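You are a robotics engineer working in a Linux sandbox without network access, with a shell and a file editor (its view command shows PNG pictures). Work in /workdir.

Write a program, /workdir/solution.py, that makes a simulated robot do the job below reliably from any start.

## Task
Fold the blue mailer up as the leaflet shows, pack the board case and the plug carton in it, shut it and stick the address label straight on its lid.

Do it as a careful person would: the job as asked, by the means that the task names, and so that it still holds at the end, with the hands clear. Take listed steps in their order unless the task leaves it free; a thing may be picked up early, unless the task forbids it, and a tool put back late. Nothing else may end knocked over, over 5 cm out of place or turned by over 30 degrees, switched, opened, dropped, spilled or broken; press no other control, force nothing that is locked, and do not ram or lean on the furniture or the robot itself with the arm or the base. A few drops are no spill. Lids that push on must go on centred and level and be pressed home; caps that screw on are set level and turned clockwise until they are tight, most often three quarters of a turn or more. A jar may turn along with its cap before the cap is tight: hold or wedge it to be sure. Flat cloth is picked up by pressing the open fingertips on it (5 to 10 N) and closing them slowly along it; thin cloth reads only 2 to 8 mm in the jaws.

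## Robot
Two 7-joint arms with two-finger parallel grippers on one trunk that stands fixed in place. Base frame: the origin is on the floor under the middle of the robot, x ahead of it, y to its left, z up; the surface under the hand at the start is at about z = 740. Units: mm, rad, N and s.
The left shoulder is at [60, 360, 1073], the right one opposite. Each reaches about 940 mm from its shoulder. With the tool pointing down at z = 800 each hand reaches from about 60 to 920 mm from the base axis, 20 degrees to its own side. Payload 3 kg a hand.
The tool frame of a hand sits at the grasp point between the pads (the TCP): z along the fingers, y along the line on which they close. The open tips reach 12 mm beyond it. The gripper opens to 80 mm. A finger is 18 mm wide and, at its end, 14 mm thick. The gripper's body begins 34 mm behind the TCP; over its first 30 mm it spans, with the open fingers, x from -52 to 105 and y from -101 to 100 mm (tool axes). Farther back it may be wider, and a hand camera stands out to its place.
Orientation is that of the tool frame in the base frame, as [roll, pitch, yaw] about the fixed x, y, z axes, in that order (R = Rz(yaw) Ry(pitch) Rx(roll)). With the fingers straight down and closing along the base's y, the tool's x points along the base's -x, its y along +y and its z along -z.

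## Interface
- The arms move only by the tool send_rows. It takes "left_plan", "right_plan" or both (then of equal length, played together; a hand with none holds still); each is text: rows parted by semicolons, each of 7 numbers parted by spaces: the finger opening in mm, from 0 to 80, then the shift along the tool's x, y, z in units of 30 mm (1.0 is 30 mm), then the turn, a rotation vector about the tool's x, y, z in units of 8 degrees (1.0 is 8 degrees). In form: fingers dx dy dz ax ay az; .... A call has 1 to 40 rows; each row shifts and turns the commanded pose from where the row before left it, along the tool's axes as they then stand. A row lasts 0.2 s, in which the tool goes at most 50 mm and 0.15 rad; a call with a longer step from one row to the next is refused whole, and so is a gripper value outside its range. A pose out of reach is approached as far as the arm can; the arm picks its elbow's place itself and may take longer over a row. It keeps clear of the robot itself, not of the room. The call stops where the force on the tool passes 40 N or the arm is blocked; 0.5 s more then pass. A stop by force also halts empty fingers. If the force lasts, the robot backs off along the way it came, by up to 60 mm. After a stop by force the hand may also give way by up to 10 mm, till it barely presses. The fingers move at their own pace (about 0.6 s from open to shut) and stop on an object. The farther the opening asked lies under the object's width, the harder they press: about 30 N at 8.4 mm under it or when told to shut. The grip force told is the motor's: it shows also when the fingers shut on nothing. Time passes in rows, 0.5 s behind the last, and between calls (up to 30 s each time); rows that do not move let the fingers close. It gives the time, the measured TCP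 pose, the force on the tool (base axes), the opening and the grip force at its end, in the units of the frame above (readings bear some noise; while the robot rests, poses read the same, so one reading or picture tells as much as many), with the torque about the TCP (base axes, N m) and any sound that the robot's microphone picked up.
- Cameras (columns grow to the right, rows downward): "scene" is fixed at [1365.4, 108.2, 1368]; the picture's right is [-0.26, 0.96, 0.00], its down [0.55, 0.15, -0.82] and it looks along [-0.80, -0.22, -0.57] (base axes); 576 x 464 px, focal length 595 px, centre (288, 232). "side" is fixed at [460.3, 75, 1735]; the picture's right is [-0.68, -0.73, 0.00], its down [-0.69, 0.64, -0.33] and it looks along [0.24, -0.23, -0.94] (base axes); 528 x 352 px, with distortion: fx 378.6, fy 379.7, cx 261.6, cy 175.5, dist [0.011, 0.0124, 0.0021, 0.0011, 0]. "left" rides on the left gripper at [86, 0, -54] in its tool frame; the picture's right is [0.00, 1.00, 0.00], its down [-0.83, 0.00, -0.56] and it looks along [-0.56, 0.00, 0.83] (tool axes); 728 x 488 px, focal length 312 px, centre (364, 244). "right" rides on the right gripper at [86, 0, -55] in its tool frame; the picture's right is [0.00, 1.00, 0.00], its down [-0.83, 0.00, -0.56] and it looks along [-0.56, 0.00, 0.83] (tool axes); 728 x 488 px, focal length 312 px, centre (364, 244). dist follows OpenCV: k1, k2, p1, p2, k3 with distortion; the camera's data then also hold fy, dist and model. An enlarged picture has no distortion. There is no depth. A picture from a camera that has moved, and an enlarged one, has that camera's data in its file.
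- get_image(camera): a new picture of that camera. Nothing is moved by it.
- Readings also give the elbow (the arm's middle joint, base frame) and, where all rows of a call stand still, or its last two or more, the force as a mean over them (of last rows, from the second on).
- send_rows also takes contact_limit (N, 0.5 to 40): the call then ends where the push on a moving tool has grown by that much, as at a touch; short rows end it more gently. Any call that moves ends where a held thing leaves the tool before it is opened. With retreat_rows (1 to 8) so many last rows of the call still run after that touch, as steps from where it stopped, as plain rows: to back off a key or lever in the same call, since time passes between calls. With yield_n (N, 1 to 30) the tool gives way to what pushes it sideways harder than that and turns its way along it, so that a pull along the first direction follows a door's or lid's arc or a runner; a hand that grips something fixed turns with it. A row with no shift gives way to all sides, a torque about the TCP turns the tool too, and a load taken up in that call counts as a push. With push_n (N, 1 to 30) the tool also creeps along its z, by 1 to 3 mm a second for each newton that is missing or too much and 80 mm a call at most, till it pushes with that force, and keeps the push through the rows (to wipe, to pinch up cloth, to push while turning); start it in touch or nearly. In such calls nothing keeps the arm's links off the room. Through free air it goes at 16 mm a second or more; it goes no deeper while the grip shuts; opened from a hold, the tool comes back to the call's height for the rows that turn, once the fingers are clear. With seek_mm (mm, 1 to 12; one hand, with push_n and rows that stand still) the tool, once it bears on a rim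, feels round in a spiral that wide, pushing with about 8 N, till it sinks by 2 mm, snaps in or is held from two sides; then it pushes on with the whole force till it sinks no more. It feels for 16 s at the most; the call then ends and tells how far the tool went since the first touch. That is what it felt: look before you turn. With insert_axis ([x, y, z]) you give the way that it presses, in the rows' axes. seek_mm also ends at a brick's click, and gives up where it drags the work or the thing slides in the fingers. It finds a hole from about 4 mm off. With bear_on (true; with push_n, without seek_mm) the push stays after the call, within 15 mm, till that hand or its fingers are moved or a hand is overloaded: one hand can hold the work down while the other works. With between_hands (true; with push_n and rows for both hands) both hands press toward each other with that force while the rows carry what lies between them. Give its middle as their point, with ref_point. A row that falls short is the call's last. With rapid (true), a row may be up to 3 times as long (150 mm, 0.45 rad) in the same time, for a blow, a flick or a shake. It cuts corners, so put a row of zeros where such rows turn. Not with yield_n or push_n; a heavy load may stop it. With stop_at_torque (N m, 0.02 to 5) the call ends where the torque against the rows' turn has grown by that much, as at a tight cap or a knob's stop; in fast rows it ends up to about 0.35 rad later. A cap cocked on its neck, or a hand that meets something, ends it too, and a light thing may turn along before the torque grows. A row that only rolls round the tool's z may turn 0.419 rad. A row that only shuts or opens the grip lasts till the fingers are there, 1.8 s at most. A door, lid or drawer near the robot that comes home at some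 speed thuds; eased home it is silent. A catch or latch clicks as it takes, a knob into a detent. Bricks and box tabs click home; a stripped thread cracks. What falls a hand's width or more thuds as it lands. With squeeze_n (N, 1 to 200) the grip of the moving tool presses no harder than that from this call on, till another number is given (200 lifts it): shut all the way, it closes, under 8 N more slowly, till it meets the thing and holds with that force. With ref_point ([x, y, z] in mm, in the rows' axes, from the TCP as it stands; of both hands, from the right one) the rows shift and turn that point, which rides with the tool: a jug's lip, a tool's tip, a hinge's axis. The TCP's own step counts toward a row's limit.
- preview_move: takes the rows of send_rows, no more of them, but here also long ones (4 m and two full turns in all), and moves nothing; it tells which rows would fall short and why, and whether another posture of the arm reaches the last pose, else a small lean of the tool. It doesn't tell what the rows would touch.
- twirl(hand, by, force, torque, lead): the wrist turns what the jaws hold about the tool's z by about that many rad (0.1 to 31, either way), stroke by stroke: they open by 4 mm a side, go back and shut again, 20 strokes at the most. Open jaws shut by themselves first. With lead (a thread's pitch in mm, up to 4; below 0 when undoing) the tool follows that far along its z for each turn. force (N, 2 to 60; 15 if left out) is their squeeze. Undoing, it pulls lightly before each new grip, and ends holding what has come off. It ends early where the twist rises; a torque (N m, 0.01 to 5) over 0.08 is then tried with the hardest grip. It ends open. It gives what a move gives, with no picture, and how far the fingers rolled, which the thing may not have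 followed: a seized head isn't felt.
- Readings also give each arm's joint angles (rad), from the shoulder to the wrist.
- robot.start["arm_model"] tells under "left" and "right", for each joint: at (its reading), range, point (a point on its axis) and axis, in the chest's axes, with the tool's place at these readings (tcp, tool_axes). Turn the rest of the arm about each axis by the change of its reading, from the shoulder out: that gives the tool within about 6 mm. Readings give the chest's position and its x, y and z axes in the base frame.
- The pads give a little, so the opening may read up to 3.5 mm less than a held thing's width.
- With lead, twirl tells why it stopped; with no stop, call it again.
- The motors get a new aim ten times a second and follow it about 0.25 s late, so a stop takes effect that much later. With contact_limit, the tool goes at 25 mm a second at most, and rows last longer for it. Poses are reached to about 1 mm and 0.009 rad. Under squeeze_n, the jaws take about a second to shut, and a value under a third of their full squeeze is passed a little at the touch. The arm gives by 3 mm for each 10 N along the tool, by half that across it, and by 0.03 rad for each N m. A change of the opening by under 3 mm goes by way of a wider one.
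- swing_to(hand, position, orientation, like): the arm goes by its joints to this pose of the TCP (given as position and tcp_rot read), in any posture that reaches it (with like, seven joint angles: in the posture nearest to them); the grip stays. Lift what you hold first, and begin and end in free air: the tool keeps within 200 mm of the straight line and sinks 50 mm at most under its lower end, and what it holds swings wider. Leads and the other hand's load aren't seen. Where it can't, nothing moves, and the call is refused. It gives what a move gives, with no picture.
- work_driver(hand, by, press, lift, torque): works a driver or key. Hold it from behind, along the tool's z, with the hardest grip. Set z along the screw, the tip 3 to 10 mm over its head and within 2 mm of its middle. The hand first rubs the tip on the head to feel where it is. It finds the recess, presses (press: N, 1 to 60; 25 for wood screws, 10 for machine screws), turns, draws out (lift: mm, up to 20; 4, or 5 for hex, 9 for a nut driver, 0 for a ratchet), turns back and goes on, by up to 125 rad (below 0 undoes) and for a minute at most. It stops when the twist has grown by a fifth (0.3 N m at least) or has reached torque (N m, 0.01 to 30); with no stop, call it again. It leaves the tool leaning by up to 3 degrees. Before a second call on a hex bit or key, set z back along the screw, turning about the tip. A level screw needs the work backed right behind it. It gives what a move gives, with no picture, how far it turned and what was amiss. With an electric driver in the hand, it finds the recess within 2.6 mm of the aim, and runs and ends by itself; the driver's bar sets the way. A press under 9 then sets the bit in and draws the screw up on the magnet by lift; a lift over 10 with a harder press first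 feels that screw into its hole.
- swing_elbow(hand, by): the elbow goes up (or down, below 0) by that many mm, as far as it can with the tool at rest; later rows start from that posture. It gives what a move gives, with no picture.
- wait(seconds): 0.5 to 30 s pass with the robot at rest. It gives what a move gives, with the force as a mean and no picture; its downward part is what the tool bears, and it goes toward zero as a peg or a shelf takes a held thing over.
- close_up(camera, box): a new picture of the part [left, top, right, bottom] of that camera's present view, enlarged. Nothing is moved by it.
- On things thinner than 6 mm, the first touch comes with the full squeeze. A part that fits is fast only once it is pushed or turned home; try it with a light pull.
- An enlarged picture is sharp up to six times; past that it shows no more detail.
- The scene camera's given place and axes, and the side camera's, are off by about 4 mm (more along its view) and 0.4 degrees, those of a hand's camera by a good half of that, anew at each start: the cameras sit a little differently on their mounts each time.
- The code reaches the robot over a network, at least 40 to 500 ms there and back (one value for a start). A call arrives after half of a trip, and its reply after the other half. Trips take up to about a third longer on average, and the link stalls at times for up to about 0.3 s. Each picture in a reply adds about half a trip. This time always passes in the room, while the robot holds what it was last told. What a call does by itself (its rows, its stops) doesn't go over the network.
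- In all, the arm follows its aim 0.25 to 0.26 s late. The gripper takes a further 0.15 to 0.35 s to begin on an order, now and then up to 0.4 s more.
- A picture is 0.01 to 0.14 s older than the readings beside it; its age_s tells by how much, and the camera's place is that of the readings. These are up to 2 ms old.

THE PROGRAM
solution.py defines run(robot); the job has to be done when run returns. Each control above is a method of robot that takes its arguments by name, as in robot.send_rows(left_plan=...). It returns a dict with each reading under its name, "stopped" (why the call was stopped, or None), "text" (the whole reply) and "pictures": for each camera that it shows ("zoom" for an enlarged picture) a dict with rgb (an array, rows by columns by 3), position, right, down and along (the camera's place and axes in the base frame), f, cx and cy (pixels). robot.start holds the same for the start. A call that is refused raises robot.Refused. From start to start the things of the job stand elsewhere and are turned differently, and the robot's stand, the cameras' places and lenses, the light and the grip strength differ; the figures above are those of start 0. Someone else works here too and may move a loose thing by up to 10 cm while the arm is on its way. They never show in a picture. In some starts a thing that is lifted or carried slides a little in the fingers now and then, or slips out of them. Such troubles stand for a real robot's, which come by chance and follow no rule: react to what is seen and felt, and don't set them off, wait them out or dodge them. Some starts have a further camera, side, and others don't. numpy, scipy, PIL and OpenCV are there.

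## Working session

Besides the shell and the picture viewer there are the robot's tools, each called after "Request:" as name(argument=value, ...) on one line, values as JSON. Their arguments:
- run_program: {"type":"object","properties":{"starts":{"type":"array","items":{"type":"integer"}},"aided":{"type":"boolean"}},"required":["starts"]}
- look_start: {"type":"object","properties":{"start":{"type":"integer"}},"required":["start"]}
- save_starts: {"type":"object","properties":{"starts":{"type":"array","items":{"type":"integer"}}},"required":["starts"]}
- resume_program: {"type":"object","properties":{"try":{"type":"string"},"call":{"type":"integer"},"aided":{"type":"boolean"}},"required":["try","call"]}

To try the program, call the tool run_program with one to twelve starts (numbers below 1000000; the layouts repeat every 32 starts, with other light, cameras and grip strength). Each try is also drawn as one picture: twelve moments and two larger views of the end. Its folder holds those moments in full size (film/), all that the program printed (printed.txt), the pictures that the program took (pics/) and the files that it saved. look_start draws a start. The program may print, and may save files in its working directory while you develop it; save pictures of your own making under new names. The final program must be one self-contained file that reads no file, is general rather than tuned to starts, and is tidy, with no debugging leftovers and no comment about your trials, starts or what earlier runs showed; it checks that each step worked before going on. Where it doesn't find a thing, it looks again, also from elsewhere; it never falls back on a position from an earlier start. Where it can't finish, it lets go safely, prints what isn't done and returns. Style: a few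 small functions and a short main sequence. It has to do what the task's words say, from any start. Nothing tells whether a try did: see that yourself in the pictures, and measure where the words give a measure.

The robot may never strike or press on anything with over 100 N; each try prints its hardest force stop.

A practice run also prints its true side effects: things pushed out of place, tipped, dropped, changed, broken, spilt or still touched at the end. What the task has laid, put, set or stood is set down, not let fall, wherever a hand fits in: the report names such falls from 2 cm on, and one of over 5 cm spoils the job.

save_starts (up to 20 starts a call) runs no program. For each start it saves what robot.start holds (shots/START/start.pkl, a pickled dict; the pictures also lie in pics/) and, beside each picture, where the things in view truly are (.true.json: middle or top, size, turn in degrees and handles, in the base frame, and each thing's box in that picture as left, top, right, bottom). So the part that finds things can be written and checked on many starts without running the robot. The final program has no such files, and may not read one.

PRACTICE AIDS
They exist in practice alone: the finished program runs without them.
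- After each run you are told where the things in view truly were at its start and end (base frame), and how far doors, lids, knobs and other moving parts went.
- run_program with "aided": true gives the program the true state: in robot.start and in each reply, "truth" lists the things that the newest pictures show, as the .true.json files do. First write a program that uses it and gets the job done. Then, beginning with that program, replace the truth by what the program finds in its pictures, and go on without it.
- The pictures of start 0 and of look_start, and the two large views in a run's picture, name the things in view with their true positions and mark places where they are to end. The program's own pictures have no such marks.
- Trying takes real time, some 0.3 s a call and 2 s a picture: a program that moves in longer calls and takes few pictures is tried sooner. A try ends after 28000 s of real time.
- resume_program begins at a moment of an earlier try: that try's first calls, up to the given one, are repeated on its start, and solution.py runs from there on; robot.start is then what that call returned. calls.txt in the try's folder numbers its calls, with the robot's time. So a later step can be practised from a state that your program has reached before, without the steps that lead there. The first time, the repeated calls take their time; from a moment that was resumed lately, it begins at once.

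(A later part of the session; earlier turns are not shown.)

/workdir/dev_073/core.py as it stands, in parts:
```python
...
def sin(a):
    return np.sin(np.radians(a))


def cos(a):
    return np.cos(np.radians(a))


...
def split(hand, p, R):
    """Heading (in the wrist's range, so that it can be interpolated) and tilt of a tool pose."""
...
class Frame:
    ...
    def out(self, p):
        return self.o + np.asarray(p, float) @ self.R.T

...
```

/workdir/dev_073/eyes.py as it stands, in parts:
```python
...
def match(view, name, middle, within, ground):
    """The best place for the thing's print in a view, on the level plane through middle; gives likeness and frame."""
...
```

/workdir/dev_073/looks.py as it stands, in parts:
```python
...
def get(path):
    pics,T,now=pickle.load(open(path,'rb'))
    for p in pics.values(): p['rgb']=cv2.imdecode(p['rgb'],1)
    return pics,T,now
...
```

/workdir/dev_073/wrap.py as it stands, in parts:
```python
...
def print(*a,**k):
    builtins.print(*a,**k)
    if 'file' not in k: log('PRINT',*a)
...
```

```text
truly, at the start (base frame, mm): blue mailer middle [587.0, 36.0, 741.0], turned 177.0 degrees; board case middle [830.0, -250.0, 748.0], turned 115.0 degrees; blue mailer inside top [587.0, 32.0, 743.0], turned 177.0 degrees; plug carton middle [799.0, -114.0, 748.0], turned 27.0 degrees; address label middle [360.0, -204.0, 815.0], turned -179.0 degrees; label feeder middle [360.0, -245.0, 777.0], turned -179.0 degrees; leaflet middle [645.0, -433.0, 873.0], turned 180.0 degrees; blue mailer tuck flap middle [573.0, -215.0, 741.0], turned to -0.0 degrees (shut 90.0, open 0.0); blue mailer right lid wing middle [474.0, -129.0, 741.0], turned to 0.0 degrees (shut 90.0, open 0.0); blue mailer right front ear middle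 [477.0, 127.0, 741.0], turned to -0.0 degrees (shut 90.0, open 0.0); blue mailer front wall middle [591.0, 122.0, 741.0], turned to -0.0 degrees (shut 90.0, open 0.0); blue mailer right outer wall middle [464.0, 43.0, 741.0], turned to -0.0 degrees (shut 90.0, open 0.0); blue mailer lid middle [578.0, -134.0, 741.0], turned to -0.0 degrees (shut 90.0, open 0.0); blue mailer right wall top middle [431.0, 45.0, 741.0], turned to 0.0 degrees (shut 90.0, open 0.0); blue mailer right inner wall middle [399.0, 46.0, 741.0], turned to 0.0 degrees (shut 90.0, open 0.0); blue mailer left front ear middle [706.0, 115.0, 741.0], turned to -0.0 degrees (shut 90.0, open 0.0)
truly, at the end (base frame, mm): blue mailer middle [561.0, 1.0, 741.0], turned -91.0 degrees; board case middle [562.0, -37.0, 751.0], turned 180.0 degrees; blue mailer inside top [565.0, 1.0, 743.0], turned -91.0 degrees; plug carton middle [563.0, 36.0, 751.0], turned -2.0 degrees; address label middle [562.0, -22.0, 800.0], turned -91.0 degrees; blue mailer left wall top middle [563.0, 91.0, 800.0], turned to 90.5 degrees (shut 90.0, open 0.0); blue mailer left outer wall middle [564.0, 94.0, 771.0], turned to 89.5 degrees (shut 90.0, open 0.0); blue mailer left front ear middle [531.0, 92.0, 770.0], turned to 89.5 degrees (shut 90.0, open 0.0); blue mailer left lid wing middle [564.0, 79.0, 777.0], turned to 98.8 degrees (shut 90.0, open 0.0); blue mailer left inner wall middle [563.0, 87.0, 771.0], turned to 88.8 degrees (shut 90.0, open 0.0); blue mailer left back ear middle [595.0, 90.0, 769.0], turned to 89.5 degrees (shut 90.0, open 0.0); blue mailer right wall top middle [559.0, -89.0, 801.0], turned to 85.4 degrees (shut 90.0, open 0.0); blue mailer right outer wall middle [559.0, -93.0, 771.0], turned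 to 89.5 degrees (shut 90.0, open 0.0); blue mailer right back ear middle [590.0, -90.0, 769.0], turned to 89.5 degrees (shut 90.0, open 0.0); blue mailer right inner wall middle [559.0, -86.0, 772.0], turned to 93.9 degrees (shut 90.0, open 0.0); blue mailer right lid wing middle [560.0, -78.0, 777.0], turned to 99.3 degrees (shut 90.0, open 0.0)
truly, parts that move: blue mailer tuck flap turns from 90 (shut) to 0 (open) degrees: -0 at the start, -0 to 116.1 on the way, 87.7 at the end; blue mailer right lid wing turns from 90 (shut) to 0 (open) degrees: 0 at the start, -1.7 to 172 on the way, 99.3 at the end; blue mailer right front ear turns from 90 (shut) to 0 (open) degrees: -0 at the start, -27.8 to 165.6 on the way, 89.5 at the end; blue mailer front wall turns from 90 (shut) to 0 (open) degrees: -0 at the start, -0.4 to 146.3 on the way, 89 at the end; blue mailer right outer wall turns from 90 (shut) to 0 (open) degrees: -0 at the start, -0.3 to 90.5 on the way, 89.5 at the end; blue mailer lid turns from 90 (shut) to 0 (open) degrees: -0 at the start, -6.4 to 95.5 on the way, 91.8 at the end; blue mailer right wall top turns from 90 (shut) to 0 (open) degrees: 0 at the start, -0.4 to 99.4 on the way, 85.4 at the end; blue mailer right inner wall turns from 90 (shut) to 0 (open) degrees: 0 at the start, 0 to 110.3 on the way, 93.9 at the end
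Trouble in packing the board case: the fingers have shut on nothing
The mailer is packed, shut and labelled.

start 367: the program ran to its end; ended at 939 s after 512 calls; force stops 0; side effects: none; picture: runs/073_start367/film.png
truly, at the start (base frame, mm): blue mailer middle [616.0, 3.0, 741.0], turned -155.0 degrees; board case middle [841.0, -167.0, 748.0], turned -101.0 degrees; blue mailer inside top [617.0, -1.0, 743.0], turned -155.0 degrees; plug carton middle [862.0, -57.0, 748.0], turned -86.0 degrees; address label middle [381.0, -174.0, 815.0], turned 162.0 degrees; label feeder middle [368.0, -213.0, 777.0], turned 162.0 degrees; blue mailer front wall middle [580.0, 81.0, 741.0], turned to 0.0 degrees (shut 90.0, open 0.0); blue mailer left front ear middle [684.0, 128.0, 741.0], turned to -0.0 degrees (shut 90.0, open 0.0); blue mailer right front ear middle [476.0, 31.0, 741.0], turned to -0.0 degrees (shut 90.0, open 0.0); blue mailer right lid wing middle [594.0, -196.0, 741.0], turned to 0.0 degrees (shut 90.0, open 0.0); blue mailer right back ear middle [547.0, -122.0, 741.0], turned to 0.0 degrees (shut 90.0, open 0.0); blue mailer right inner wall middle [445.0, -76.0, 741.0], turned to 0.0 degrees (shut 90.0, open 0.0); leaflet middle [645.0, -433.0, 873.0], turned 180.0 degrees; blue mailer left outer wall middle [727.0, 55.0, 741.0], turned to -0.0 degrees (shut 90.0, open 0.0); blue mailer right wall top middle [474.0, -63.0, 741.0], turned to 0.0 degrees (shut 90.0, open 0.0); blue mailer right outer wall middle [504.0, -49.0, 741.0], turned to -0.0 degrees (shut 90.0, open 0.0)
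truly, at the end (base frame, mm): blue mailer middle [580.0, 5.0, 741.0], turned -89.0 degrees; board case middle [582.0, -29.0, 751.0], turned -179.0 degrees; plug carton middle [580.0, 40.0, 751.0], turned -179.0 degrees; address label middle [584.0, -17.0, 800.0], turned -88.0 degrees; blue mailer left wall top middle [579.0, 95.0, 801.0], turned to 83.9 degrees (shut 90.0, open 0.0); blue mailer left outer wall middle [579.0, 98.0, 771.0], turned to 89.6 degrees (shut 90.0, open 0.0); blue mailer left front ear middle [547.0, 95.0, 770.0], turned to 89.5 degrees (shut 90.0, open 0.0); blue mailer left inner wall middle [579.0, 91.0, 772.0], turned to 95.4 degrees (shut 90.0, open 0.0); blue mailer left lid wing middle [580.0, 84.0, 777.0], turned to 99.0 degrees (shut 90.0, open 0.0); blue mailer left back ear middle [610.0, 96.0, 769.0], turned to 89.5 degrees (shut 90.0, open 0.0); blue mailer right wall top middle [582.0, -85.0, 801.0], turned to 87.6 degrees (shut 90.0, open 0.0); blue mailer right outer wall middle [582.0, -89.0, 771.0], turned to 89.5 degrees (shut 90.0, open 0.0); blue mailer right back ear middle [613.0, -85.0, 769.0], turned to 89.5 degrees (shut 90.0, open 0.0); blue mailer right inner wall middle [582.0, -81.0, 772.0], turned to 91.7 degrees (shut 90.0, open 0.0); blue mailer right lid wing middle [583.0, -74.0, 777.0], turned to 98.9 degrees (shut 90.0, open 0.0); blue mailer right front ear middle [550.0, -86.0, 770.0], turned to 89.5 degrees (shut 90.0, open 0.0)
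truly, parts that move: blue mailer front wall turns from 90 (shut) to 0 (open) degrees: 0 at the start, -0.1 to 146.2 on the way, 89 at the end; blue mailer left front ear turns from 90 (shut) to 0 (open) degrees: -0 at the start, -27.7 to 154.2 on the way, 89.5 at the end; blue mailer right front ear turns from 90 (shut) to 0 (open) degrees: -0 at the start, -27.7 to 165.3 on the way, 89.5 at the end; blue mailer right lid wing turns from 90 (shut) to 0 (open) degrees: 0 at the start, -1.6 to 172 on the way, 98.9 at the end; blue mailer right back ear turns from 90 (shut) to 0 (open) degrees: 0 at the start, -75.3 to 148.1 on the way, 89.5 at the end; blue mailer right inner wall turns from 90 (shut) to 0 (open) degrees: 0 at the start, 0 to 116.9 on the way, 91.7 at the end; blue mailer left outer wall turns from 90 (shut) to 0 (open) degrees: -0 at the start, -0.3 to 90.4 on the way, 89.6 at the end; blue mailer right wall top turns from 90 (shut) to 0 (open) degrees: 0 at the start, -0.5 to 99.3 on the way, 87.6 at the end
The mailer is packed, shut and labelled.

start 377: the program ran to its end; ended at 977 s after 505 calls; force stops 0; side effects: none; picture: runs/073_start377/film.png
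truly, at the start (base frame, mm): blue mailer middle [596.0, -106.0, 741.0], turned -165.0 degrees; board case middle [814.0, -328.0, 748.0], turned -78.0 degrees; blue mailer inside top [597.0, -110.0, 743.0], turned -165.0 degrees; plug carton middle [861.0, -68.0, 748.0], turned 111.0 degrees; address label middle [357.0, -246.0, 815.0], turned -176.0 degrees; blue mailer right front ear middle [463.0, -53.0, 741.0], turned to -0.0 degrees (shut 90.0, open 0.0); blue mailer front wall middle [574.0, -23.0, 741.0], turned to 0.0 degrees (shut 90.0, open 0.0); label feeder middle [360.0, -287.0, 777.0], turned -176.0 degrees; blue mailer right lid wing middle [538.0, -298.0, 741.0], turned to 0.0 degrees (shut 90.0, open 0.0); leaflet middle [645.0, -533.0, 873.0], turned 180.0 degrees; blue mailer right outer wall middle [477.0, -137.0, 741.0], turned to -0.0 degrees (shut 90.0, open 0.0); blue mailer right wall top middle [445.0, -145.0, 741.0], turned to 0.0 degrees (shut 90.0, open 0.0); blue mailer right inner wall middle [414.0, -153.0, 741.0], turned to 0.0 degrees (shut 90.0, open 0.0); blue mailer left front ear middle [686.0, 5.0, 741.0], turned to -0.0 degrees (shut 90.0, open 0.0); blue mailer right back ear middle [506.0, -217.0, 741.0], turned to 0.0 degrees (shut 90.0, open 0.0); blue mailer tuck flap middle [659.0, -349.0, 741.0], turned to -0.0 degrees (shut 90.0, open 0.0)
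truly, at the end (base frame, mm): blue mailer middle [552.0, -97.0, 741.0], turned -89.0 degrees; board case middle [552.0, -132.0, 751.0], turned 3.0 degrees; blue mailer inside top [556.0, -97.0, 743.0], turned -89.0 degrees; plug carton middle [554.0, -59.0, 751.0], turned -179.0 degrees; address label middle [556.0, -121.0, 800.0], turned -88.0 degrees; blue mailer left wall top middle [550.0, -7.0, 801.0], turned to 83.9 degrees (shut 90.0, open 0.0); blue mailer left outer wall middle [550.0, -4.0, 771.0], turned to 89.6 degrees (shut 90.0, open 0.0); blue mailer left front ear middle [518.0, -8.0, 770.0], turned to 89.5 degrees (shut 90.0, open 0.0); blue mailer left inner wall middle [550.0, -11.0, 772.0], turned to 95.4 degrees (shut 90.0, open 0.0); blue mailer left lid wing middle [551.0, -19.0, 777.0], turned to 99.3 degrees (shut 90.0, open 0.0); blue mailer left back ear middle [581.0, -6.0, 769.0], turned to 89.5 degrees (shut 90.0, open 0.0); blue mailer right wall top middle [554.0, -187.0, 801.0], turned to 89.6 degrees (shut 90.0, open 0.0); blue mailer right outer wall middle [554.0, -191.0, 771.0], turned to 89.5 degrees (shut 90.0, open 0.0); blue mailer right back ear middle [585.0, -186.0, 769.0], turned to 89.5 degrees (shut 90.0, open 0.0); blue mailer right inner wall middle [554.0, -183.0, 772.0], turned to 89.7 degrees (shut 90.0, open 0.0); blue mailer lid middle [552.0, -97.0, 798.0], turned to 91.4 degrees (shut 90.0, open 0.0)
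truly, parts that move: blue mailer right front ear turns from 90 (shut) to 0 (open) degrees: -0 at the start, -24 to 165 on the way, 89.5 at the end; blue mailer front wall turns from 90 (shut) to 0 (open) degrees: 0 at the start, 0 to 145 on the way, 89 at the end; blue mailer right lid wing turns from 90 (shut) to 0 (open) degrees: 0 at the start, -2 to 172 on the way, 99 at the end; blue mailer right outer wall turns from 90 (shut) to 0 (open) degrees: -0 at the start, -0.3 to 90.5 on the way, 89.5 at the end; blue mailer right wall top turns from 90 (shut) to 0 (open) degrees: 0 at the start, -0.4 to 98.8 on the way, 89.6 at the end; blue mailer right inner wall turns from 90 (shut) to 0 (open) degrees: 0 at the start, 0 to 112.8 on the way, 89.7 at the end; blue mailer left front ear turns from 90 (shut) to 0 (open) degrees: -0 at the start, -24 to 151.6 on the way, 89.5 at the end; blue mailer right back ear turns from 90 (shut) to 0 (open) degrees: 0 at the start, -73.9 to 152.5 on the way, 89.5 at the end
The mailer is packed, shut and labelled.

start 382: the program ran to its end; ended at 794 s after 365 calls; force stops 11, the hardest at 46 N; side effects: none; picture: runs/073_start382/film.png
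truly, at the start (base frame, mm): blue mailer middle [576.0, -62.0, 741.0], turned 71.0 degrees; board case middle [801.0, -239.0, 748.0], turned 57.0 degrees; blue mailer inside top [572.0, -61.0, 743.0], turned 71.0 degrees; plug carton middle [841.0, -60.0, 748.0], turned 152.0 degrees; address label middle [401.0, -194.0, 815.0], turned 163.0 degrees; label feeder middle [389.0, -234.0, 777.0], turned 163.0 degrees; leaflet middle [645.0, -433.0, 873.0], turned 180.0 degrees; blue mailer left inner wall middle [514.0, -240.0, 741.0], turned to 0.0 degrees (shut 90.0, open 0.0); blue mailer left wall top middle [525.0, -210.0, 741.0], turned to 0.0 degrees (shut 90.0, open 0.0); blue mailer right inner wall middle [638.0, 115.0, 741.0], turned to -0.0 degrees (shut 90.0, open 0.0); blue mailer left outer wall middle [536.0, -179.0, 741.0], turned to -0.0 degrees (shut 90.0, open 0.0); blue mailer left back ear middle [458.0, -143.0, 741.0], turned to 0.0 degrees (shut 90.0, open 0.0); blue mailer right wall top middle [627.0, 85.0, 741.0], turned to -0.0 degrees (shut 90.0, open 0.0); blue mailer right outer wall middle [617.0, 54.0, 741.0], turned to -0.0 degrees (shut 90.0, open 0.0); blue mailer left front ear middle [618.0, -199.0, 741.0], turned to -0.0 degrees (shut 90.0, open 0.0); blue mailer left lid wing middle [380.0, -104.0, 741.0], turned to 0.0 degrees (shut 90.0, open 0.0)
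truly, at the end (base frame, mm): blue mailer middle [639.0, 26.0, 741.0], turned 92.0 degrees; board case middle [801.0, -239.0, 748.0], turned 57.0 degrees; blue mailer inside top [635.0, 25.0, 743.0], turned 92.0 degrees; plug carton middle [841.0, -60.0, 748.0], turned 152.0 degrees; address label middle [401.0, -194.0, 815.0], turned 163.0 degrees; blue mailer right front ear middle [698.0, 142.0, 769.0], turned to -12.4 degrees (shut 90.0, open 0.0); blue mailer right lid wing middle [572.0, 127.0, 856.0], turned to -0.9 degrees (shut 90.0, open 0.0); blue mailer right outer wall middle [635.0, 148.0, 742.0], turned to 0.2 degrees (shut 90.0, open 0.0); blue mailer front wall middle [697.0, 27.0, 771.0], turned to 87.6 degrees (shut 90.0, open 0.0); blue mailer left inner wall middle [643.0, -109.0, 788.0], turned to 8.6 degrees (shut 90.0, open 0.0); blue mailer right wall top middle [634.0, 181.0, 742.0], turned to -0.1 degrees (shut 90.0, open 0.0); blue mailer left lid wing middle [579.0, -80.0, 856.0], turned to -0.0 degrees (shut 90.0, open 0.0); blue mailer right inner wall middle [633.0, 214.0, 742.0], turned to -0.1 degrees (shut 90.0, open 0.0); blue mailer left wall top middle [644.0, -124.0, 759.0], turned to 95.7 degrees (shut 90.0, open 0.0); blue mailer right back ear middle [562.0, 132.0, 769.0], turned to -39.7 degrees (shut 90.0, open 0.0); blue mailer lid middle [576.0, 24.0, 855.0], turned to -0.0 degrees (shut 90.0, open 0.0)
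truly, parts that move: blue mailer left inner wall turns from 90 (shut) to 0 (open) degrees: 0 at the start, -41.6 to 139.8 on the way, 8.6 at the end; blue mailer left wall top turns from 90 (shut) to 0 (open) degrees: 0 at the start, -0.6 to 161.9 on the way, 95.7 at the end; blue mailer right inner wall turns from 90 (shut) to 0 (open) degrees: -0 at the start, -0.1 to -0 on the way, -0.1 at the end; blue mailer left outer wall turns from 90 (shut) to 0 (open) degrees: -0 at the start, -4.1 to 90.5 on the way, 14 at the end; blue mailer left back ear turns from 90 (shut) to 0 (open) degrees: 0 at the start, -71 to 148.9 on the way, 86.7 at the end; blue mailer right wall top turns from 90 (shut) to 0 (open) degrees: -0 at the start, -0.1 to -0 on the way, -0.1 at the end; blue mailer right outer wall turns from 90 (shut) to 0 (open) degrees: -0 at the start, -0 to 4.8 on the way, 0.2 at the end; blue mailer left front ear turns from 90 (shut) to 0 (open) degrees: -0 at the start, -27.6 to 156.7 on the way, 90.1 at the end
Trouble in rolling the first side wall: the tabs have not clicked home
Trouble in rolling the first side wall: the tabs have not clicked home
Trouble in rolling the first side wall: an arm is held up: stopped in row 7 (right hand): the force on the tool passed its limit at 42 N (the readings are from after the stop); the commanded pose is now the measured one
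Trouble in rolling the first side wall: an arm is held up: stopped in row 8 (right hand): the force on the tool passed its limit at 41 N (the readings are from after the stop); the commanded pose is now the measured one
Trouble in rolling the first side wall: the tabs have not clicked home
Not done: rolling the first side wall, turning the other ears in, rolling the other side wall, turning the box round, packing the board case, packing the plug carton, turning the wings in, shutting the lid, sticking the label on
```

View /workdir/runs/073_start382/film.png

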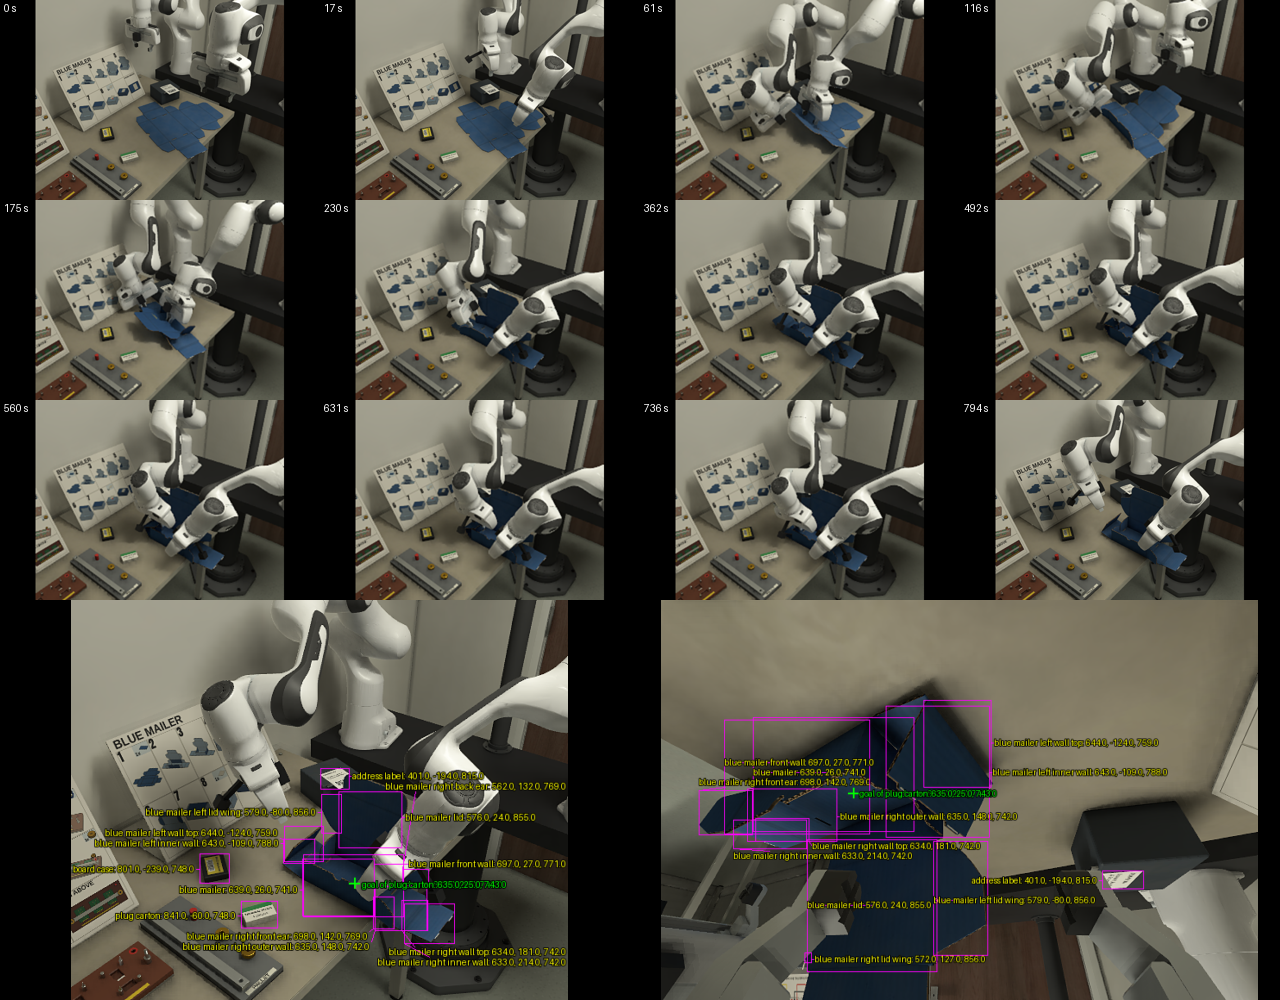

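```bash
cd /workdir; ls runs/073_start382/pics | grep scene.png | tr '\n' ' '; echo; sed -n 60,175p runs/073_start382/calls.txt | awk '{printf "%s:%d%s ",$1,$2,($4=="send_rows"?"":substr($4,1,5))}'; echo; grep -l "clicked home" runs/06[2-9]*/printed.txt runs/07*/printed.txt; ls -d runs/*_start{30,62,94,126,158,190,222} 2>/dev/null; ls runs/073_start382 runs/073_start382/film
```

```text
000_scene.png 001_scene.png 005_scene.png 010_scene.png 015_scene.png 020_scene.png 065_scene.png 091_scene.png 106_scene.png 134_scene.png 189_scene.png 198_scene.png 249_scene.png 258_scene.png 268_scene.png 295_scene.png 305_scene.png 331_scene.png 340_scene.png 397_scene.png 
60:138swing 61:141 62:142 63:144 64:146 65:147 66:149 67:175wait 68:179 69:181swing 70:183 71:183get_i 72:184get_i 73:184get_i 74:189 75:191swing 76:193 77:194swing 78:196 79:198 80:199 81:200 82:202 83:205 84:206get_i 85:206get_i 86:207get_i 87:212 88:213 89:215 90:218 91:221 92:224 93:225 94:227swing 95:229 96:232 97:234 98:236 99:238 100:240 101:245wait 102:250 103:252 104:258 105:261 106:266wait 107:271 108:271get_i 109:271get_i 110:272get_i 111:274 112:278 113:280 114:282 115:285 116:289 117:291 118:294 119:296 120:298 121:300 122:302 123:304 124:306 125:308 126:310 127:312 128:314 129:315 130:318 131:320 132:322 133:326 134:327 135:329 136:330 137:333 138:334 139:336 140:340 141:342 142:343 143:345 144:347 145:349 146:351 147:355 148:360 149:362 150:363 151:365 152:366 153:368 154:370 155:371 156:373 157:376 158:376get_i 159:377get_i 160:377get_i 161:381 162:383swing 163:386 164:388swing 165:390 166:392 167:392get_i 168:393get_i 169:393get_i 170:396 171:397swing 172:399 173:400 174:401 175:403 
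runs/063_start59/printed.txt
runs/064_start58/printed.txt
runs/073_start382/printed.txt
runs/063_start62
runs/068_start126
runs/069_start190
runs/070_start222
runs/073_start382:
calls.txt
film
film.png
pics
printed.txt
solution.py

runs/073_start382/film:
00_0s.png
01_17s.png
02_61s.png
03_116s.png
04_175s.png
05_230s.png
06_362s.png
07_492s.png
08_560s.png
09_631s.png
10_736s.png
11_794s.png
```

```bash
cd /workdir; ./tri 073_start382 134 189 198; cmp solution.py runs/073_start382/solution.py && echo same
```

```text
same
```

View /tmp/a.png

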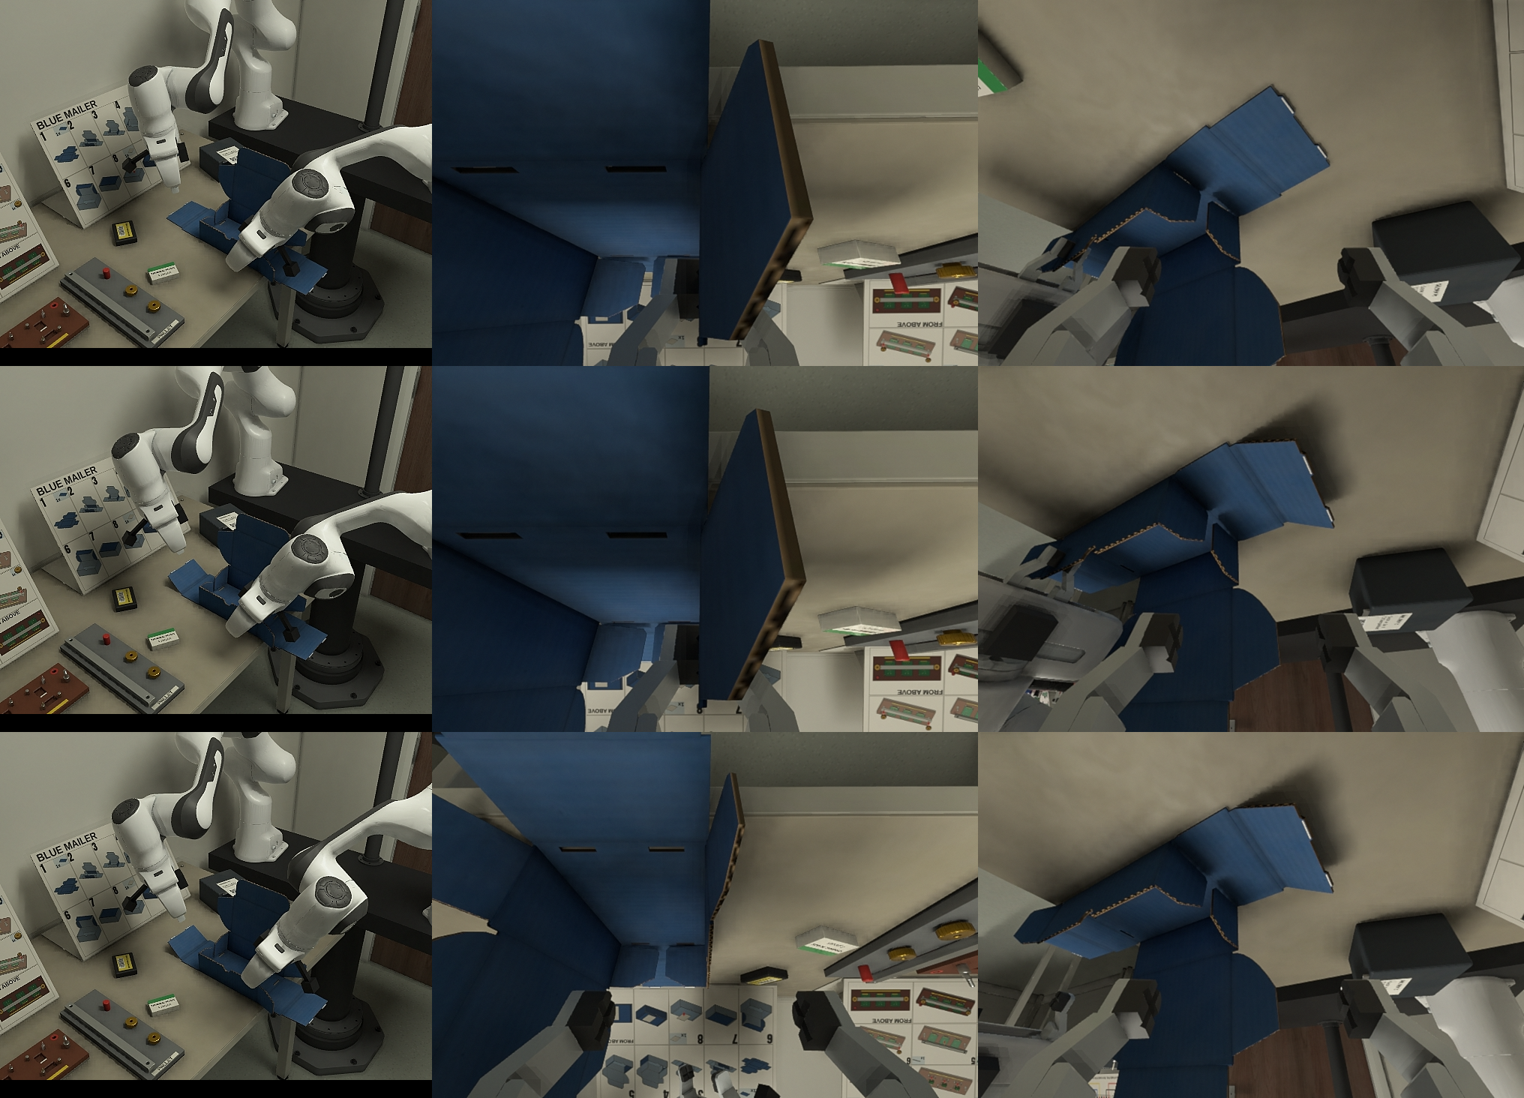

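```bash
cd /workdir && for r in 070_start222 069_start190 063_start59; do echo == $r; awk '/^STEP 4/{p=1} /^STEP 5/{p=0} {if(!p&&/^SEE mailer/)last=$0; if(p&&!d){print last; d=1} if(p&&/raise_side|straddle/)print}' runs/$r/log.txt | sed 's/<roll_side//; s/stops so far.*//' | cut -c1-210 | head -10; done; cat dev/vt7.py | cut -c1-220
```

```text
== 070_start222
SEE mailer True cpu0 (633,15,-90) err(-0,-1,-0.2) q[0.61] front=72 back=83 lid=1 flap=2 frontE+=120 backE+=88 backE-=-40 || B=84 F=90 T=1 ebl=86 ebr=-41 efl=158 efr=-14 wr=-1
#110 raise_side t274 L[-64.6 56.8 43.9] g3 f[-0.9 -1. 0.7] q[-2.3 -0.9 2.5 1.7 1.5 1.1 -2.2] M[633,19,758]/-90/9 efl=92  
#111 raise_side t277 R[233.4 7. 24.7] g0 f[0.5 -0.5 0. ]   
#112 raise_side t280 R[217.1 3.9 21.7] g0 f[0.2 -0.2 0.2]   
#113 raise_side t281 L[-58.8 59.1 35. ] g3 f[-5.1 -1.4 4.4] R[208.6 5.9 22.1] g0 f[3.3 -1. 0.6] q[-2.2 -1. 2.4 1.6 1.4 1. -2.1] Il=10 Ol=14 Tl=11 M[635,18,742]/-90/0  
#114 raise_side t285 fl[-4 -1 4] R[171.7 6.3 64.7] g0 f[1.5 -0.4 1.9] Il=13 Ol=30 Tl=28 M[635,17,741]/-90/0  
#115 raise_side t289 fl[-2 1 4] R[106. 5.5 82.2] g0 f[0. 0. 0.2] Il=4 Ol=83 Tl=17 ebl=88  
#116 raise_side t291 fl[-3 0 4] R[98.7 3.9 76.7] g70 f[-0.8 0.6 3.4] Il=12 Ol=90 Tl=48 ebl=90  
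#117 raise_side t294 fl[-2 0 4] R[85.5 1.5 57.1] g70 f[0.7 0.1 0.6] Il=9 Tl=84  
#118 straddle t296 fl[-3 0 3] R[87.4 6.8 46.7] g70 f[-0.9 -1.7 1.6] Il=19 Tl=94 M[635,17,742]/-90/0  
== 069_start190
SEE mailer True cpu0 (638,12,-90) err(-1,-0,-0.0) q[0.63] front=82 back=85 lid=-1 flap=4 frontE+=91 backE+=89 backE-=-39 || B=85 F=90 T=1 ebl=86 ebr=-42 efl=91 efr=-13 wr=-1
#112 raise_side t256 L[-63.1 58.1 43. ] g3 f[0.1 0.2 0.2] M[639,13,758]/-91/9  
#113 raise_side t260 R[233.7 4.3 22.7] g0 f[-0.4 -0.2 -0.4] q[0.1 0.7 0. 1.9 0.6 0.8 -3.4] M[639,13,758]/-90/9  
#114 raise_side t262 fl[-3 0 0] R[218.7 4.5 23. ] g0 f[2.6 -0.2 -0.4] M[640,14,758]/-90/9  
#115 raise_side t263 L[-60.1 58.4 35.2] g3 f[-4.6 -0.4 4.9] R[209.8 5.1 23.3] g0 f[1.8 -1.1 -0.2] Il=10 Ol=14 Tl=11 M[640,14,742]/-90/0  
#116 raise_side t267 fl[-4 0 5] R[171.9 4.4 63.8] g0 f[2. 1. 0.3] Il=14 Ol=32 Tl=24 M[639,14,741]/-90/0  
#117 raise_side t271 fl[-3 0 5] R[107.3 4.4 82.8] g0 f[0.6 -0.8 0.6] Il=4 Ol=83 Tl=14 ebl=88  
#118 raise_side t273 fl[-3 0 4] R[99.3 3.6 76.1] g70 f[0. -0.4 3.5] Il=13 Ol=90 Tl=47 ebl=90  
#119 raise_side t275 fl[-2 -1 5] R[86.6 1.6 56.3] g70 f[-0.3 -0. 1.8] Il=11 Tl=84  
#120 straddle t277 fl[-2 0 5] R[87.8 6.2 47.6] g70 f[-1.1 -1.3 2.4] Il=14 Tl=97 M[639,13,741]/-90/0  
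== 063_start59
SEE mailer True cpu4 (508,378,55) err(1,1,-0.2) q[0.5, 0.5] front=72 back=76 lid=-22 flap=1 frontE+=101 backE+=70 side+=0 backE-=-20 side-=1 || B=76 F=90 L=-21 T=-1 ebl=86 ebr=-20 efl=83 efr=-13 wl=-22
#146 raise_side t361 R[-67. 55.6 42.4] g3 f[0.2 -1. -0.3] Or=5 Tr=2 M[507,375,760]/55/9  
#147 raise_side t364 L[230.8 6.2 23.3] g0 f[0. 0.3 -0.1]   
#148 raise_side t366 L[218.1 6. 22.7] g0 f[3. -1.4 0.5] fr[-3 1 0] M[506,375,759]/55/8  
#149 raise_side t368 L[208.9 6.4 23.4] g0 f[3.5 -0.3 0.1] R[-62.4 55.2 34.4] g3 f[-5.5 2.1 4.5] Il=11 Ol=14 Or=1 Tl=12 M[507,375,741]/55/0  
#150 raise_side t371 L[171.2 5.4 64.6] g0 f[1.7 0.2 0.4] fr[-4 1 4] Il=13 Ol=34 Tl=21 M[508,375,741]/55/0  
#151 raise_side t375 L[106.6 5.3 82.9] g0 f[0.2 -0.2 1.1] fr[-4 0 5] Il=4 Ol=85 Tl=12 M[508,375,742]/55/0 ebl=88 efl=89  
#152 raise_side t377 L[100. 4. 77.1] g70 f[0.5 -0.2 1.8] fr[-2 2 4] Il=13 Ol=90 Tl=44 M[508,375,741]/55/0 ebl=93  
#153 raise_side t379 L[87.1 2.6 58.1] g70 f[0.7 -0.3 2.9] fr[-2 1 3] B=78 Il=23 Tl=68 ebl=99  
#154 straddle t381 L[88.7 4.9 47.9] g70 f[-0.2 -0.6 3.2] fr[-1 1 3] Il=50 Tl=64 ebl=97  
from vt import *
from lay import load
acc=[];D=[]
for n in range(32):
    d,T=load(n); tr=true_shape(T); Fr=Frame((tr['x'],tr['y'],740),tr['yaw'])
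    for c in('left','right'):
        v=View(c,d['pictures'][c]); s,q=fine_fit([v],tr,dict(x=20,y=20,yaw=5),None,(10,6,4))
        if q<.6: continue
        P,Tn,N=outlines(s); m,i,uv,out,tol=v.edges(s,5); F=v.faces(P,N); e=((uv-v.project(F[i]))*out).sum(1); o=np.cross(Tn,N)[i]; k=((v.project(F[i]+o)-v.project(F[i]))*out).sum(1)
        if len(i)<150: continue
        D.append(Fr.into((s['x'],s['y'],740))[:2]); acc+=[(a,b) for a,b,c in zip(i,e/k,k) if c>.5]
print(len(D),np.mean(D,0),np.std(D,0)/len(D)**.5)
acc=np.array(acc); P0,T0,N0=outlines(dict(x=0,y=0,yaw=0)); O0=np.cross(T0,N0); sh=O0[:,:2]@np.mean(D,0)
last=None;row=[]
for j in range(len(P0)+1):
    if j==len(P0) or last is None or (T0[j]!=T0[last]).any():
        if any(np.isfinite(row)): print(list(PANELS)[np.searchsorted(CUTS,last,'right')],P0[last,:2],P0[j-1,:2],'%.1f'%np.nanmedian(row),end=' | ')
        last=j;row=[]
    m=acc[acc[:,0]==j,1]; row.append(np.mean(m)+sh[j] if len(m)>5 else np.nan)
```

```bash
cd /workdir && python3 - <<'E'
import glob,re
for f in sorted(glob.glob('runs/06[7-9]_*/log.txt')+glob.glob('runs/070_*/log.txt')):
    L=open(f).read().split('\n'); st={}; out=[]; k=None
    for l in L:
        body=l.split('||')[-1]
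        for a,b in re.findall(r'\b(F|B|ebl|efl|ebr|efr|Ol|Tl|Il|Or|Tr|Ir)=(-?\d+)',body): st[a]=int(b)
        if l.startswith(('STEP 4','STEP 6')):
            s='l' if l[5]=='4' else 'r'; k=0; out.append(f" |B{st.get('B')} F{st.get('F')} e{st.get('eb'+s)},{st.get('ef'+s)}")
        if k is not None and re.match(r'#\d+ raise_side<',l):
            k+=1
            if k in(5,6):
                fo=re.search(r' f\[([^\]]*)\]',l).group(1).split()
                out.append(f"({st.get('O'+s,0)},{st.get('T'+s,0)},{st.get('I'+s,0)};{float(fo[0]):.0f})")
    print(f[5:8],int(f.split('start')[1].split('/')[0])%32,''.join(out))
E
```

```text
067 6  |B85 F90 e87,91(31,25,13;2)(84,15,4;0) |B91 F90 e88,160(35,20,14;3)(85,11,4;0)
067 7  |B86 F90 e87,163(24,38,14;2)(58,64,10;1) |B91 F90 e86,166(34,22,14;1)(85,12,4;1)
067 17  |B86 F90 e86,161(34,22,14;2)(84,14,4;1) |B91 F90 e87,161(32,26,12;2)(84,16,4;1)
067 20  |B86 F90 e86,160(34,24,12;3)(85,14,4;1) |B91 F91 e88,164(34,21,14;2)(85,11,4;0)
067 24  |B86 F90 e85,158(37,18,14;2)(87,9,4;1) |B91 F91 e88,165(38,18,14;2)(87,10,4;1)
067 26  |B86 F90 e87,164(27,36,14;3)(61,62,10;1) |B91 F90 e88,165(30,29,13;2)(63,58,11;1)
067 28  |B85 F90 e87,156(32,25,13;2)(84,15,4;-1) |B91 F90 e88,164(35,20,14;2)(84,11,4;1)
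067 29  |B85 F90 e84,163(30,28,14;3)(65,55,11;1) |B91 F91 e88,166(24,38,14;2)(58,66,10;2)
067 0  |B85 F90 e88,160(32,23,14;2)(84,13,4;0) |B91 F91 e87,165(30,28,12;3)(82,18,4;0)
067 1  |B86 F90 e88,90(28,32,13;2)(61,59,10;1) |B91 F90 e87,166(33,25,13;3)(83,15,4;1)
067 2  |B86 F90 e85,154(34,24,12;2)(86,15,4;-0) |B91 F90 e88,160(24,38,13;2)(57,67,10;1)
067 3  |B86 F90 e86,92(33,24,14;2)(84,14,4;0) |B91 F90 e88,159(35,20,14;1)(86,11,4;1)
068 9  |B85 F90 e88,88(27,32,14;2)(59,61,11;1) |B91 F90 e87,163(29,30,14;3)(64,57,10;0)
068 14  |B83 F90 e86,87(30,26,13;2)(83,16,4;1) |B91 F90 e90,160(39,16,11;2)(86,8,4;1)
068 18  |B82 F90 e86,84(24,38,15;3)(58,61,12;0) |B91 F90 e89,158(30,27,13;2)(82,17,4;1)
068 21  |B85 F90 e87,156(31,28,13;3)(84,18,4;1) |B91 F91 e89,165(28,28,14;2)(62,55,11;1)
068 27  |B82 F90 e88,86(24,40,14;3)(59,62,11;1) |B91 F90 e89,160(34,21,14;2)(84,12,4;1)
068 30 
068 17  |B85 F90 e88,91(29,31,12;2)(62,59,10;2) |B91 F90 e87,165(34,22,13;2)(85,13,4;1)
068 20  |B86 F90 e87,160(32,23,14;3)(82,14,4;0) |B91 F90 e88,166(34,23,12;1)(84,15,4;1)
068 24  |B86 F90 e88,92(35,21,14;3)(86,12,4;2) |B91 F90 e87,162(40,14,13;3)(86,8,4;2)
068 26  |B85 F90 e87,157(22,39,14;2)(54,67,10;1) |B91 F90 e89,162(33,24,14;1)(85,14,4;1)
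069 4  |B85 F90 e85,154(34,23,13;3)(86,13,4;1) |B91 F90 e88,163(28,27,15;3)(62,54,11;0)
069 5  |B86 F90 e87,90(40,14,13;3)(86,8,4;1) |B91 F91 e86,163(38,14,13;2)(87,6,4;1)
069 10  |B85 F90 e88,154(31,26,14;1)(82,18,4;2) |B91 F90 e88,162(30,31,12;4)(66,53,10;1)
069 11  |B84 F90 e86,89(30,26,12;2)(82,18,5;0) |B91 F90 e90,162(34,21,14;2)(86,11,4;1)
069 12  |B85 F90 e89,87(32,25,13;3)(84,15,4;1) |B91 F90 e88,161(30,28,12;1)(67,52,12;1)
069 15  |B84 F90 e89,153(32,25,14;3)(84,15,4;2) |B91 F90 e88,163(32,25,14;2)(85,15,4;1)
069 16  |B84 F90 e87,158(21,41,14;2)(54,67,10;1) |B91 F90 e87,159(37,17,14;3)(86,11,4;1)
069 21  |B85 F90 e88,156(31,27,14;2)(83,16,4;-0) |B91 F90 e88,162(31,28,14;2)(66,54,10;0)
069 25  |B84 F90 e87,152(22,42,12;2)(55,68,10;1) |B91 F91 e87,161(37,18,13;2)(85,10,4;2)
069 27 
069 30  |B85 F90 e86,91(32,24,14;2)(83,14,4;1) |B91 F91 e87,165(33,23,14;2)(84,14,4;1)
069 31  |B85 F90 e87,155(26,32,13;3)(60,62,10;1) |B91 F90 e87,157(39,14,13;3)(86,4,4;0)
070 8  |B84 F90 e88,89(30,26,14;3)(83,16,4;1) |B91 F90 e88,160(29,28,13;2)(81,18,4;1)
070 14  |B82 F90 e85,86(32,24,14;2)(84,14,4;2) |B91 F90 e90,158(34,19,14;3)(84,11,4;0)
070 18  |B83 F90 e86,88(30,28,14;2)(82,17,4;1) |B91 F90 e89,161(21,40,14;2)(54,66,12;1)
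070 27  |B83 F89 e87,86(30,28,14;3)(65,53,10;2) |B91 F90 e87,163(28,30,14;3)(63,54,11;2)
070 28  |B85 F90 e87,87(36,19,13;2)(85,11,4;0) |B91 F91 e87,159(27,30,14;3)(58,62,10;1)
070 12  |B85 F90 e90,88(32,23,14;3)(84,14,4;0) |B91 F90 e88,161(36,17,13;1)(85,10,4;0)
070 27  |B83 F90 e88,88(31,28,13;2)(84,16,4;1) |B91 F90 e88,161(28,31,13;3)(61,58,10;1)
070 30  |B84 F90 e86,158(30,28,13;2)(83,17,4;0) |B91 F90 e90,156(35,22,14;2)(85,13,4;2)
```

```bash
cd /workdir && cat > /tmp/st.py <<'E'
import glob,re,sys
import numpy as np
np.set_printoptions(precision=2,suppress=True,linewidth=200)
rows=[]
for f in sorted(sum((glob.glob(f'runs/{p}_*/log.txt') for p in sys.argv[1:]),[])):
    L=open(f).read().split('\n'); st={}; k=None; err=None
    for l in L:
        body=l.split('||')[-1]
        for a,b in re.findall(r'\b(F|B|ebl|efl|ebr|efr|Ol|Tl|Il|Or|Tr|Ir)=(-?\d+)',body): st[a]=int(b)
        if m:=re.match(r'SEE mailer True \S+ \((-?\d+),(-?\d+),(-?\d+)\) err\((-?\d+),(-?\d+),(\S+)\)',l): err=[float(x) for x in m.groups()]
        if m:=re.search(r' M\[(-?\d+),(-?\d+),(\d+)\]',l): Mz=int(m[3])
        if l.startswith(('STEP 4','STEP 6')):
            s='l' if l[5]=='4' else 'r'; k=0; sg=1 if s=='l' else -1; y=np.radians(err[2])
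            r=dict(side=sg,ex=sg*(err[3]*np.cos(y)+err[4]*np.sin(y)),O0=st.get('O'+s,0))
        if k is not None and re.match(r'#\d+ raise_side<',l):
            k+=1; fo=[float(x) for x in re.findall(r' f\[([^\]]*)\]',l)[0].split()]; p=[[float(x) for x in q.split()] for q in re.findall(r' [LR]\[([^\]]*)\]',l)]
            if k==3: r.update(f3=fo[0],x3=p[0][0],z3=p[0][2],Mz=Mz,O3=st.get('O'+s,0))
            if k==4: w=max(p); r.update(x4=w[0],z4=w[2],O4=st.get('O'+s,0),T4=st.get('T'+s,0),I4=st.get('I'+s,0))
            if k==5: r.update(O5=st.get('O'+s,0))
            if k==6: r.update(O6=st.get('O'+s,0))
            if k==7: r.update(O7=st.get('O'+s,0),T7=st.get('T'+s,0),I7=st.get('I'+s,0))
            if k==8: r.update(T8=st.get('T'+s,0),I8=st.get('I'+s,0)); rows.append(r); k=None
K=list(rows[0]); A=np.array([[r[k] for k in K] for r in rows]); A=A[A[:,K.index('O5')].argsort()]
print(len(A),*K); print(A.mean(0)); print(A.std(0)); print(np.array([np.corrcoef(a,A[:,K.index('O5')])[0,1] for a in A.T]))
for a in (A if len(A)<26 else np.r_[A[:9],A[-6:]]): print(' '.join(f'{x:.4g}' for x in a.round(1)))
E
python3 /tmp/st.py 064 067 068 069 070; grep -n "def fit\|def load\|^def " dev/vt.py; cat runs/073_start382/pics/134_right.json | cut -c1-400
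```

```text
102 side ex O0 f3 x3 z3 Mz O3 x4 z4 O4 T4 I4 O5 O6 O7 T7 I7 T8 I8
[  0.     0.83   0.54   2.83 217.96  22.98 758.02   0.56 209.05  23.35  12.62  11.91  11.15  31.59  76.96  88.91  50.14  11.35  83.93   9.64]
[ 1.    0.75  0.5   1.25  0.7   0.65  1.04  0.52  0.7   0.79  1.76  1.16  1.16  4.49 11.37  2.42  5.06  1.87  1.73  1.1 ]
[-0.25 -0.11  0.21 -0.14 -0.23  0.04  0.49  0.19 -0.38 -0.05  0.78  0.12  0.    1.    0.85  0.74 -0.78  0.74 -0.16  0.19]
-1 1.2 1 3.8 218.9 23.3 757 1 209.8 23.9 7 12 12 21 54 79 66 10 85 10
1 1 0 4.3 218 22.9 757 0 210.5 23.8 7 12 12 21 54 82 63 8 87 8
1 1 1 4.8 219.7 23.3 757 1 210.1 23 10 10 10 22 54 80 65 10 87 10
1 1 0 4.5 219.3 22.4 757 0 209.3 23.3 8 12 11 22 54 80 65 8 87 8
1 2 0 4.1 218.2 23.4 757 0 208.8 24.3 8 12 12 22 55 83 62 8 83 8
-1 1.2 1 3.9 218.1 23.4 759 1 209.8 23.6 11 11 10 23 58 84 61 8 85 8
-1 1 1 4 218.5 22.6 758 1 209 22.1 9 12 11 24 57 85 60 8 88 8
1 1 0 4.5 218.5 23.9 758 0 210.1 23.2 10 10 10 24 58 84 60 8 84 8
-1 -0.1 1 0.9 217.7 24 756 1 210.3 23.5 10 11 10 24 58 85 61 8 85 8
-1 1 1 1.8 217.2 23.7 760 1 208.4 23 15 11 10 39 86 90 48 12 84 10
-1 1 1 3 217.9 22.6 759 1 208.3 22.9 14 12 11 40 86 90 47 13 84 9
-1 1 1 2.1 217.1 23.7 760 1 208.6 24 15 12 11 40 88 90 47 13 82 10
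-1 0 1 2.5 218.2 23.7 760 1 208.9 23.3 15 12 11 40 87 90 48 12 84 10
1 1 0 3.7 219.1 22.8 759 0 210.1 23.6 15 11 10 40 86 90 48 12 84 9
-1 0 1 3.7 217.9 24.4 760 1 208 24.2 15 12 11 41 87 90 46 13 85 10
7:def true_shape(T):
9:def look(run,tag): return [get(f) for f in sorted(glob.glob(f'/workdir/runs/{run}/look*{tag}*.pkl'))]
11:def draw(v,shape,reach=2):
17:def calibrate(run):cat: runs/073_start382/pics/134_right.json: No such file or directory
```

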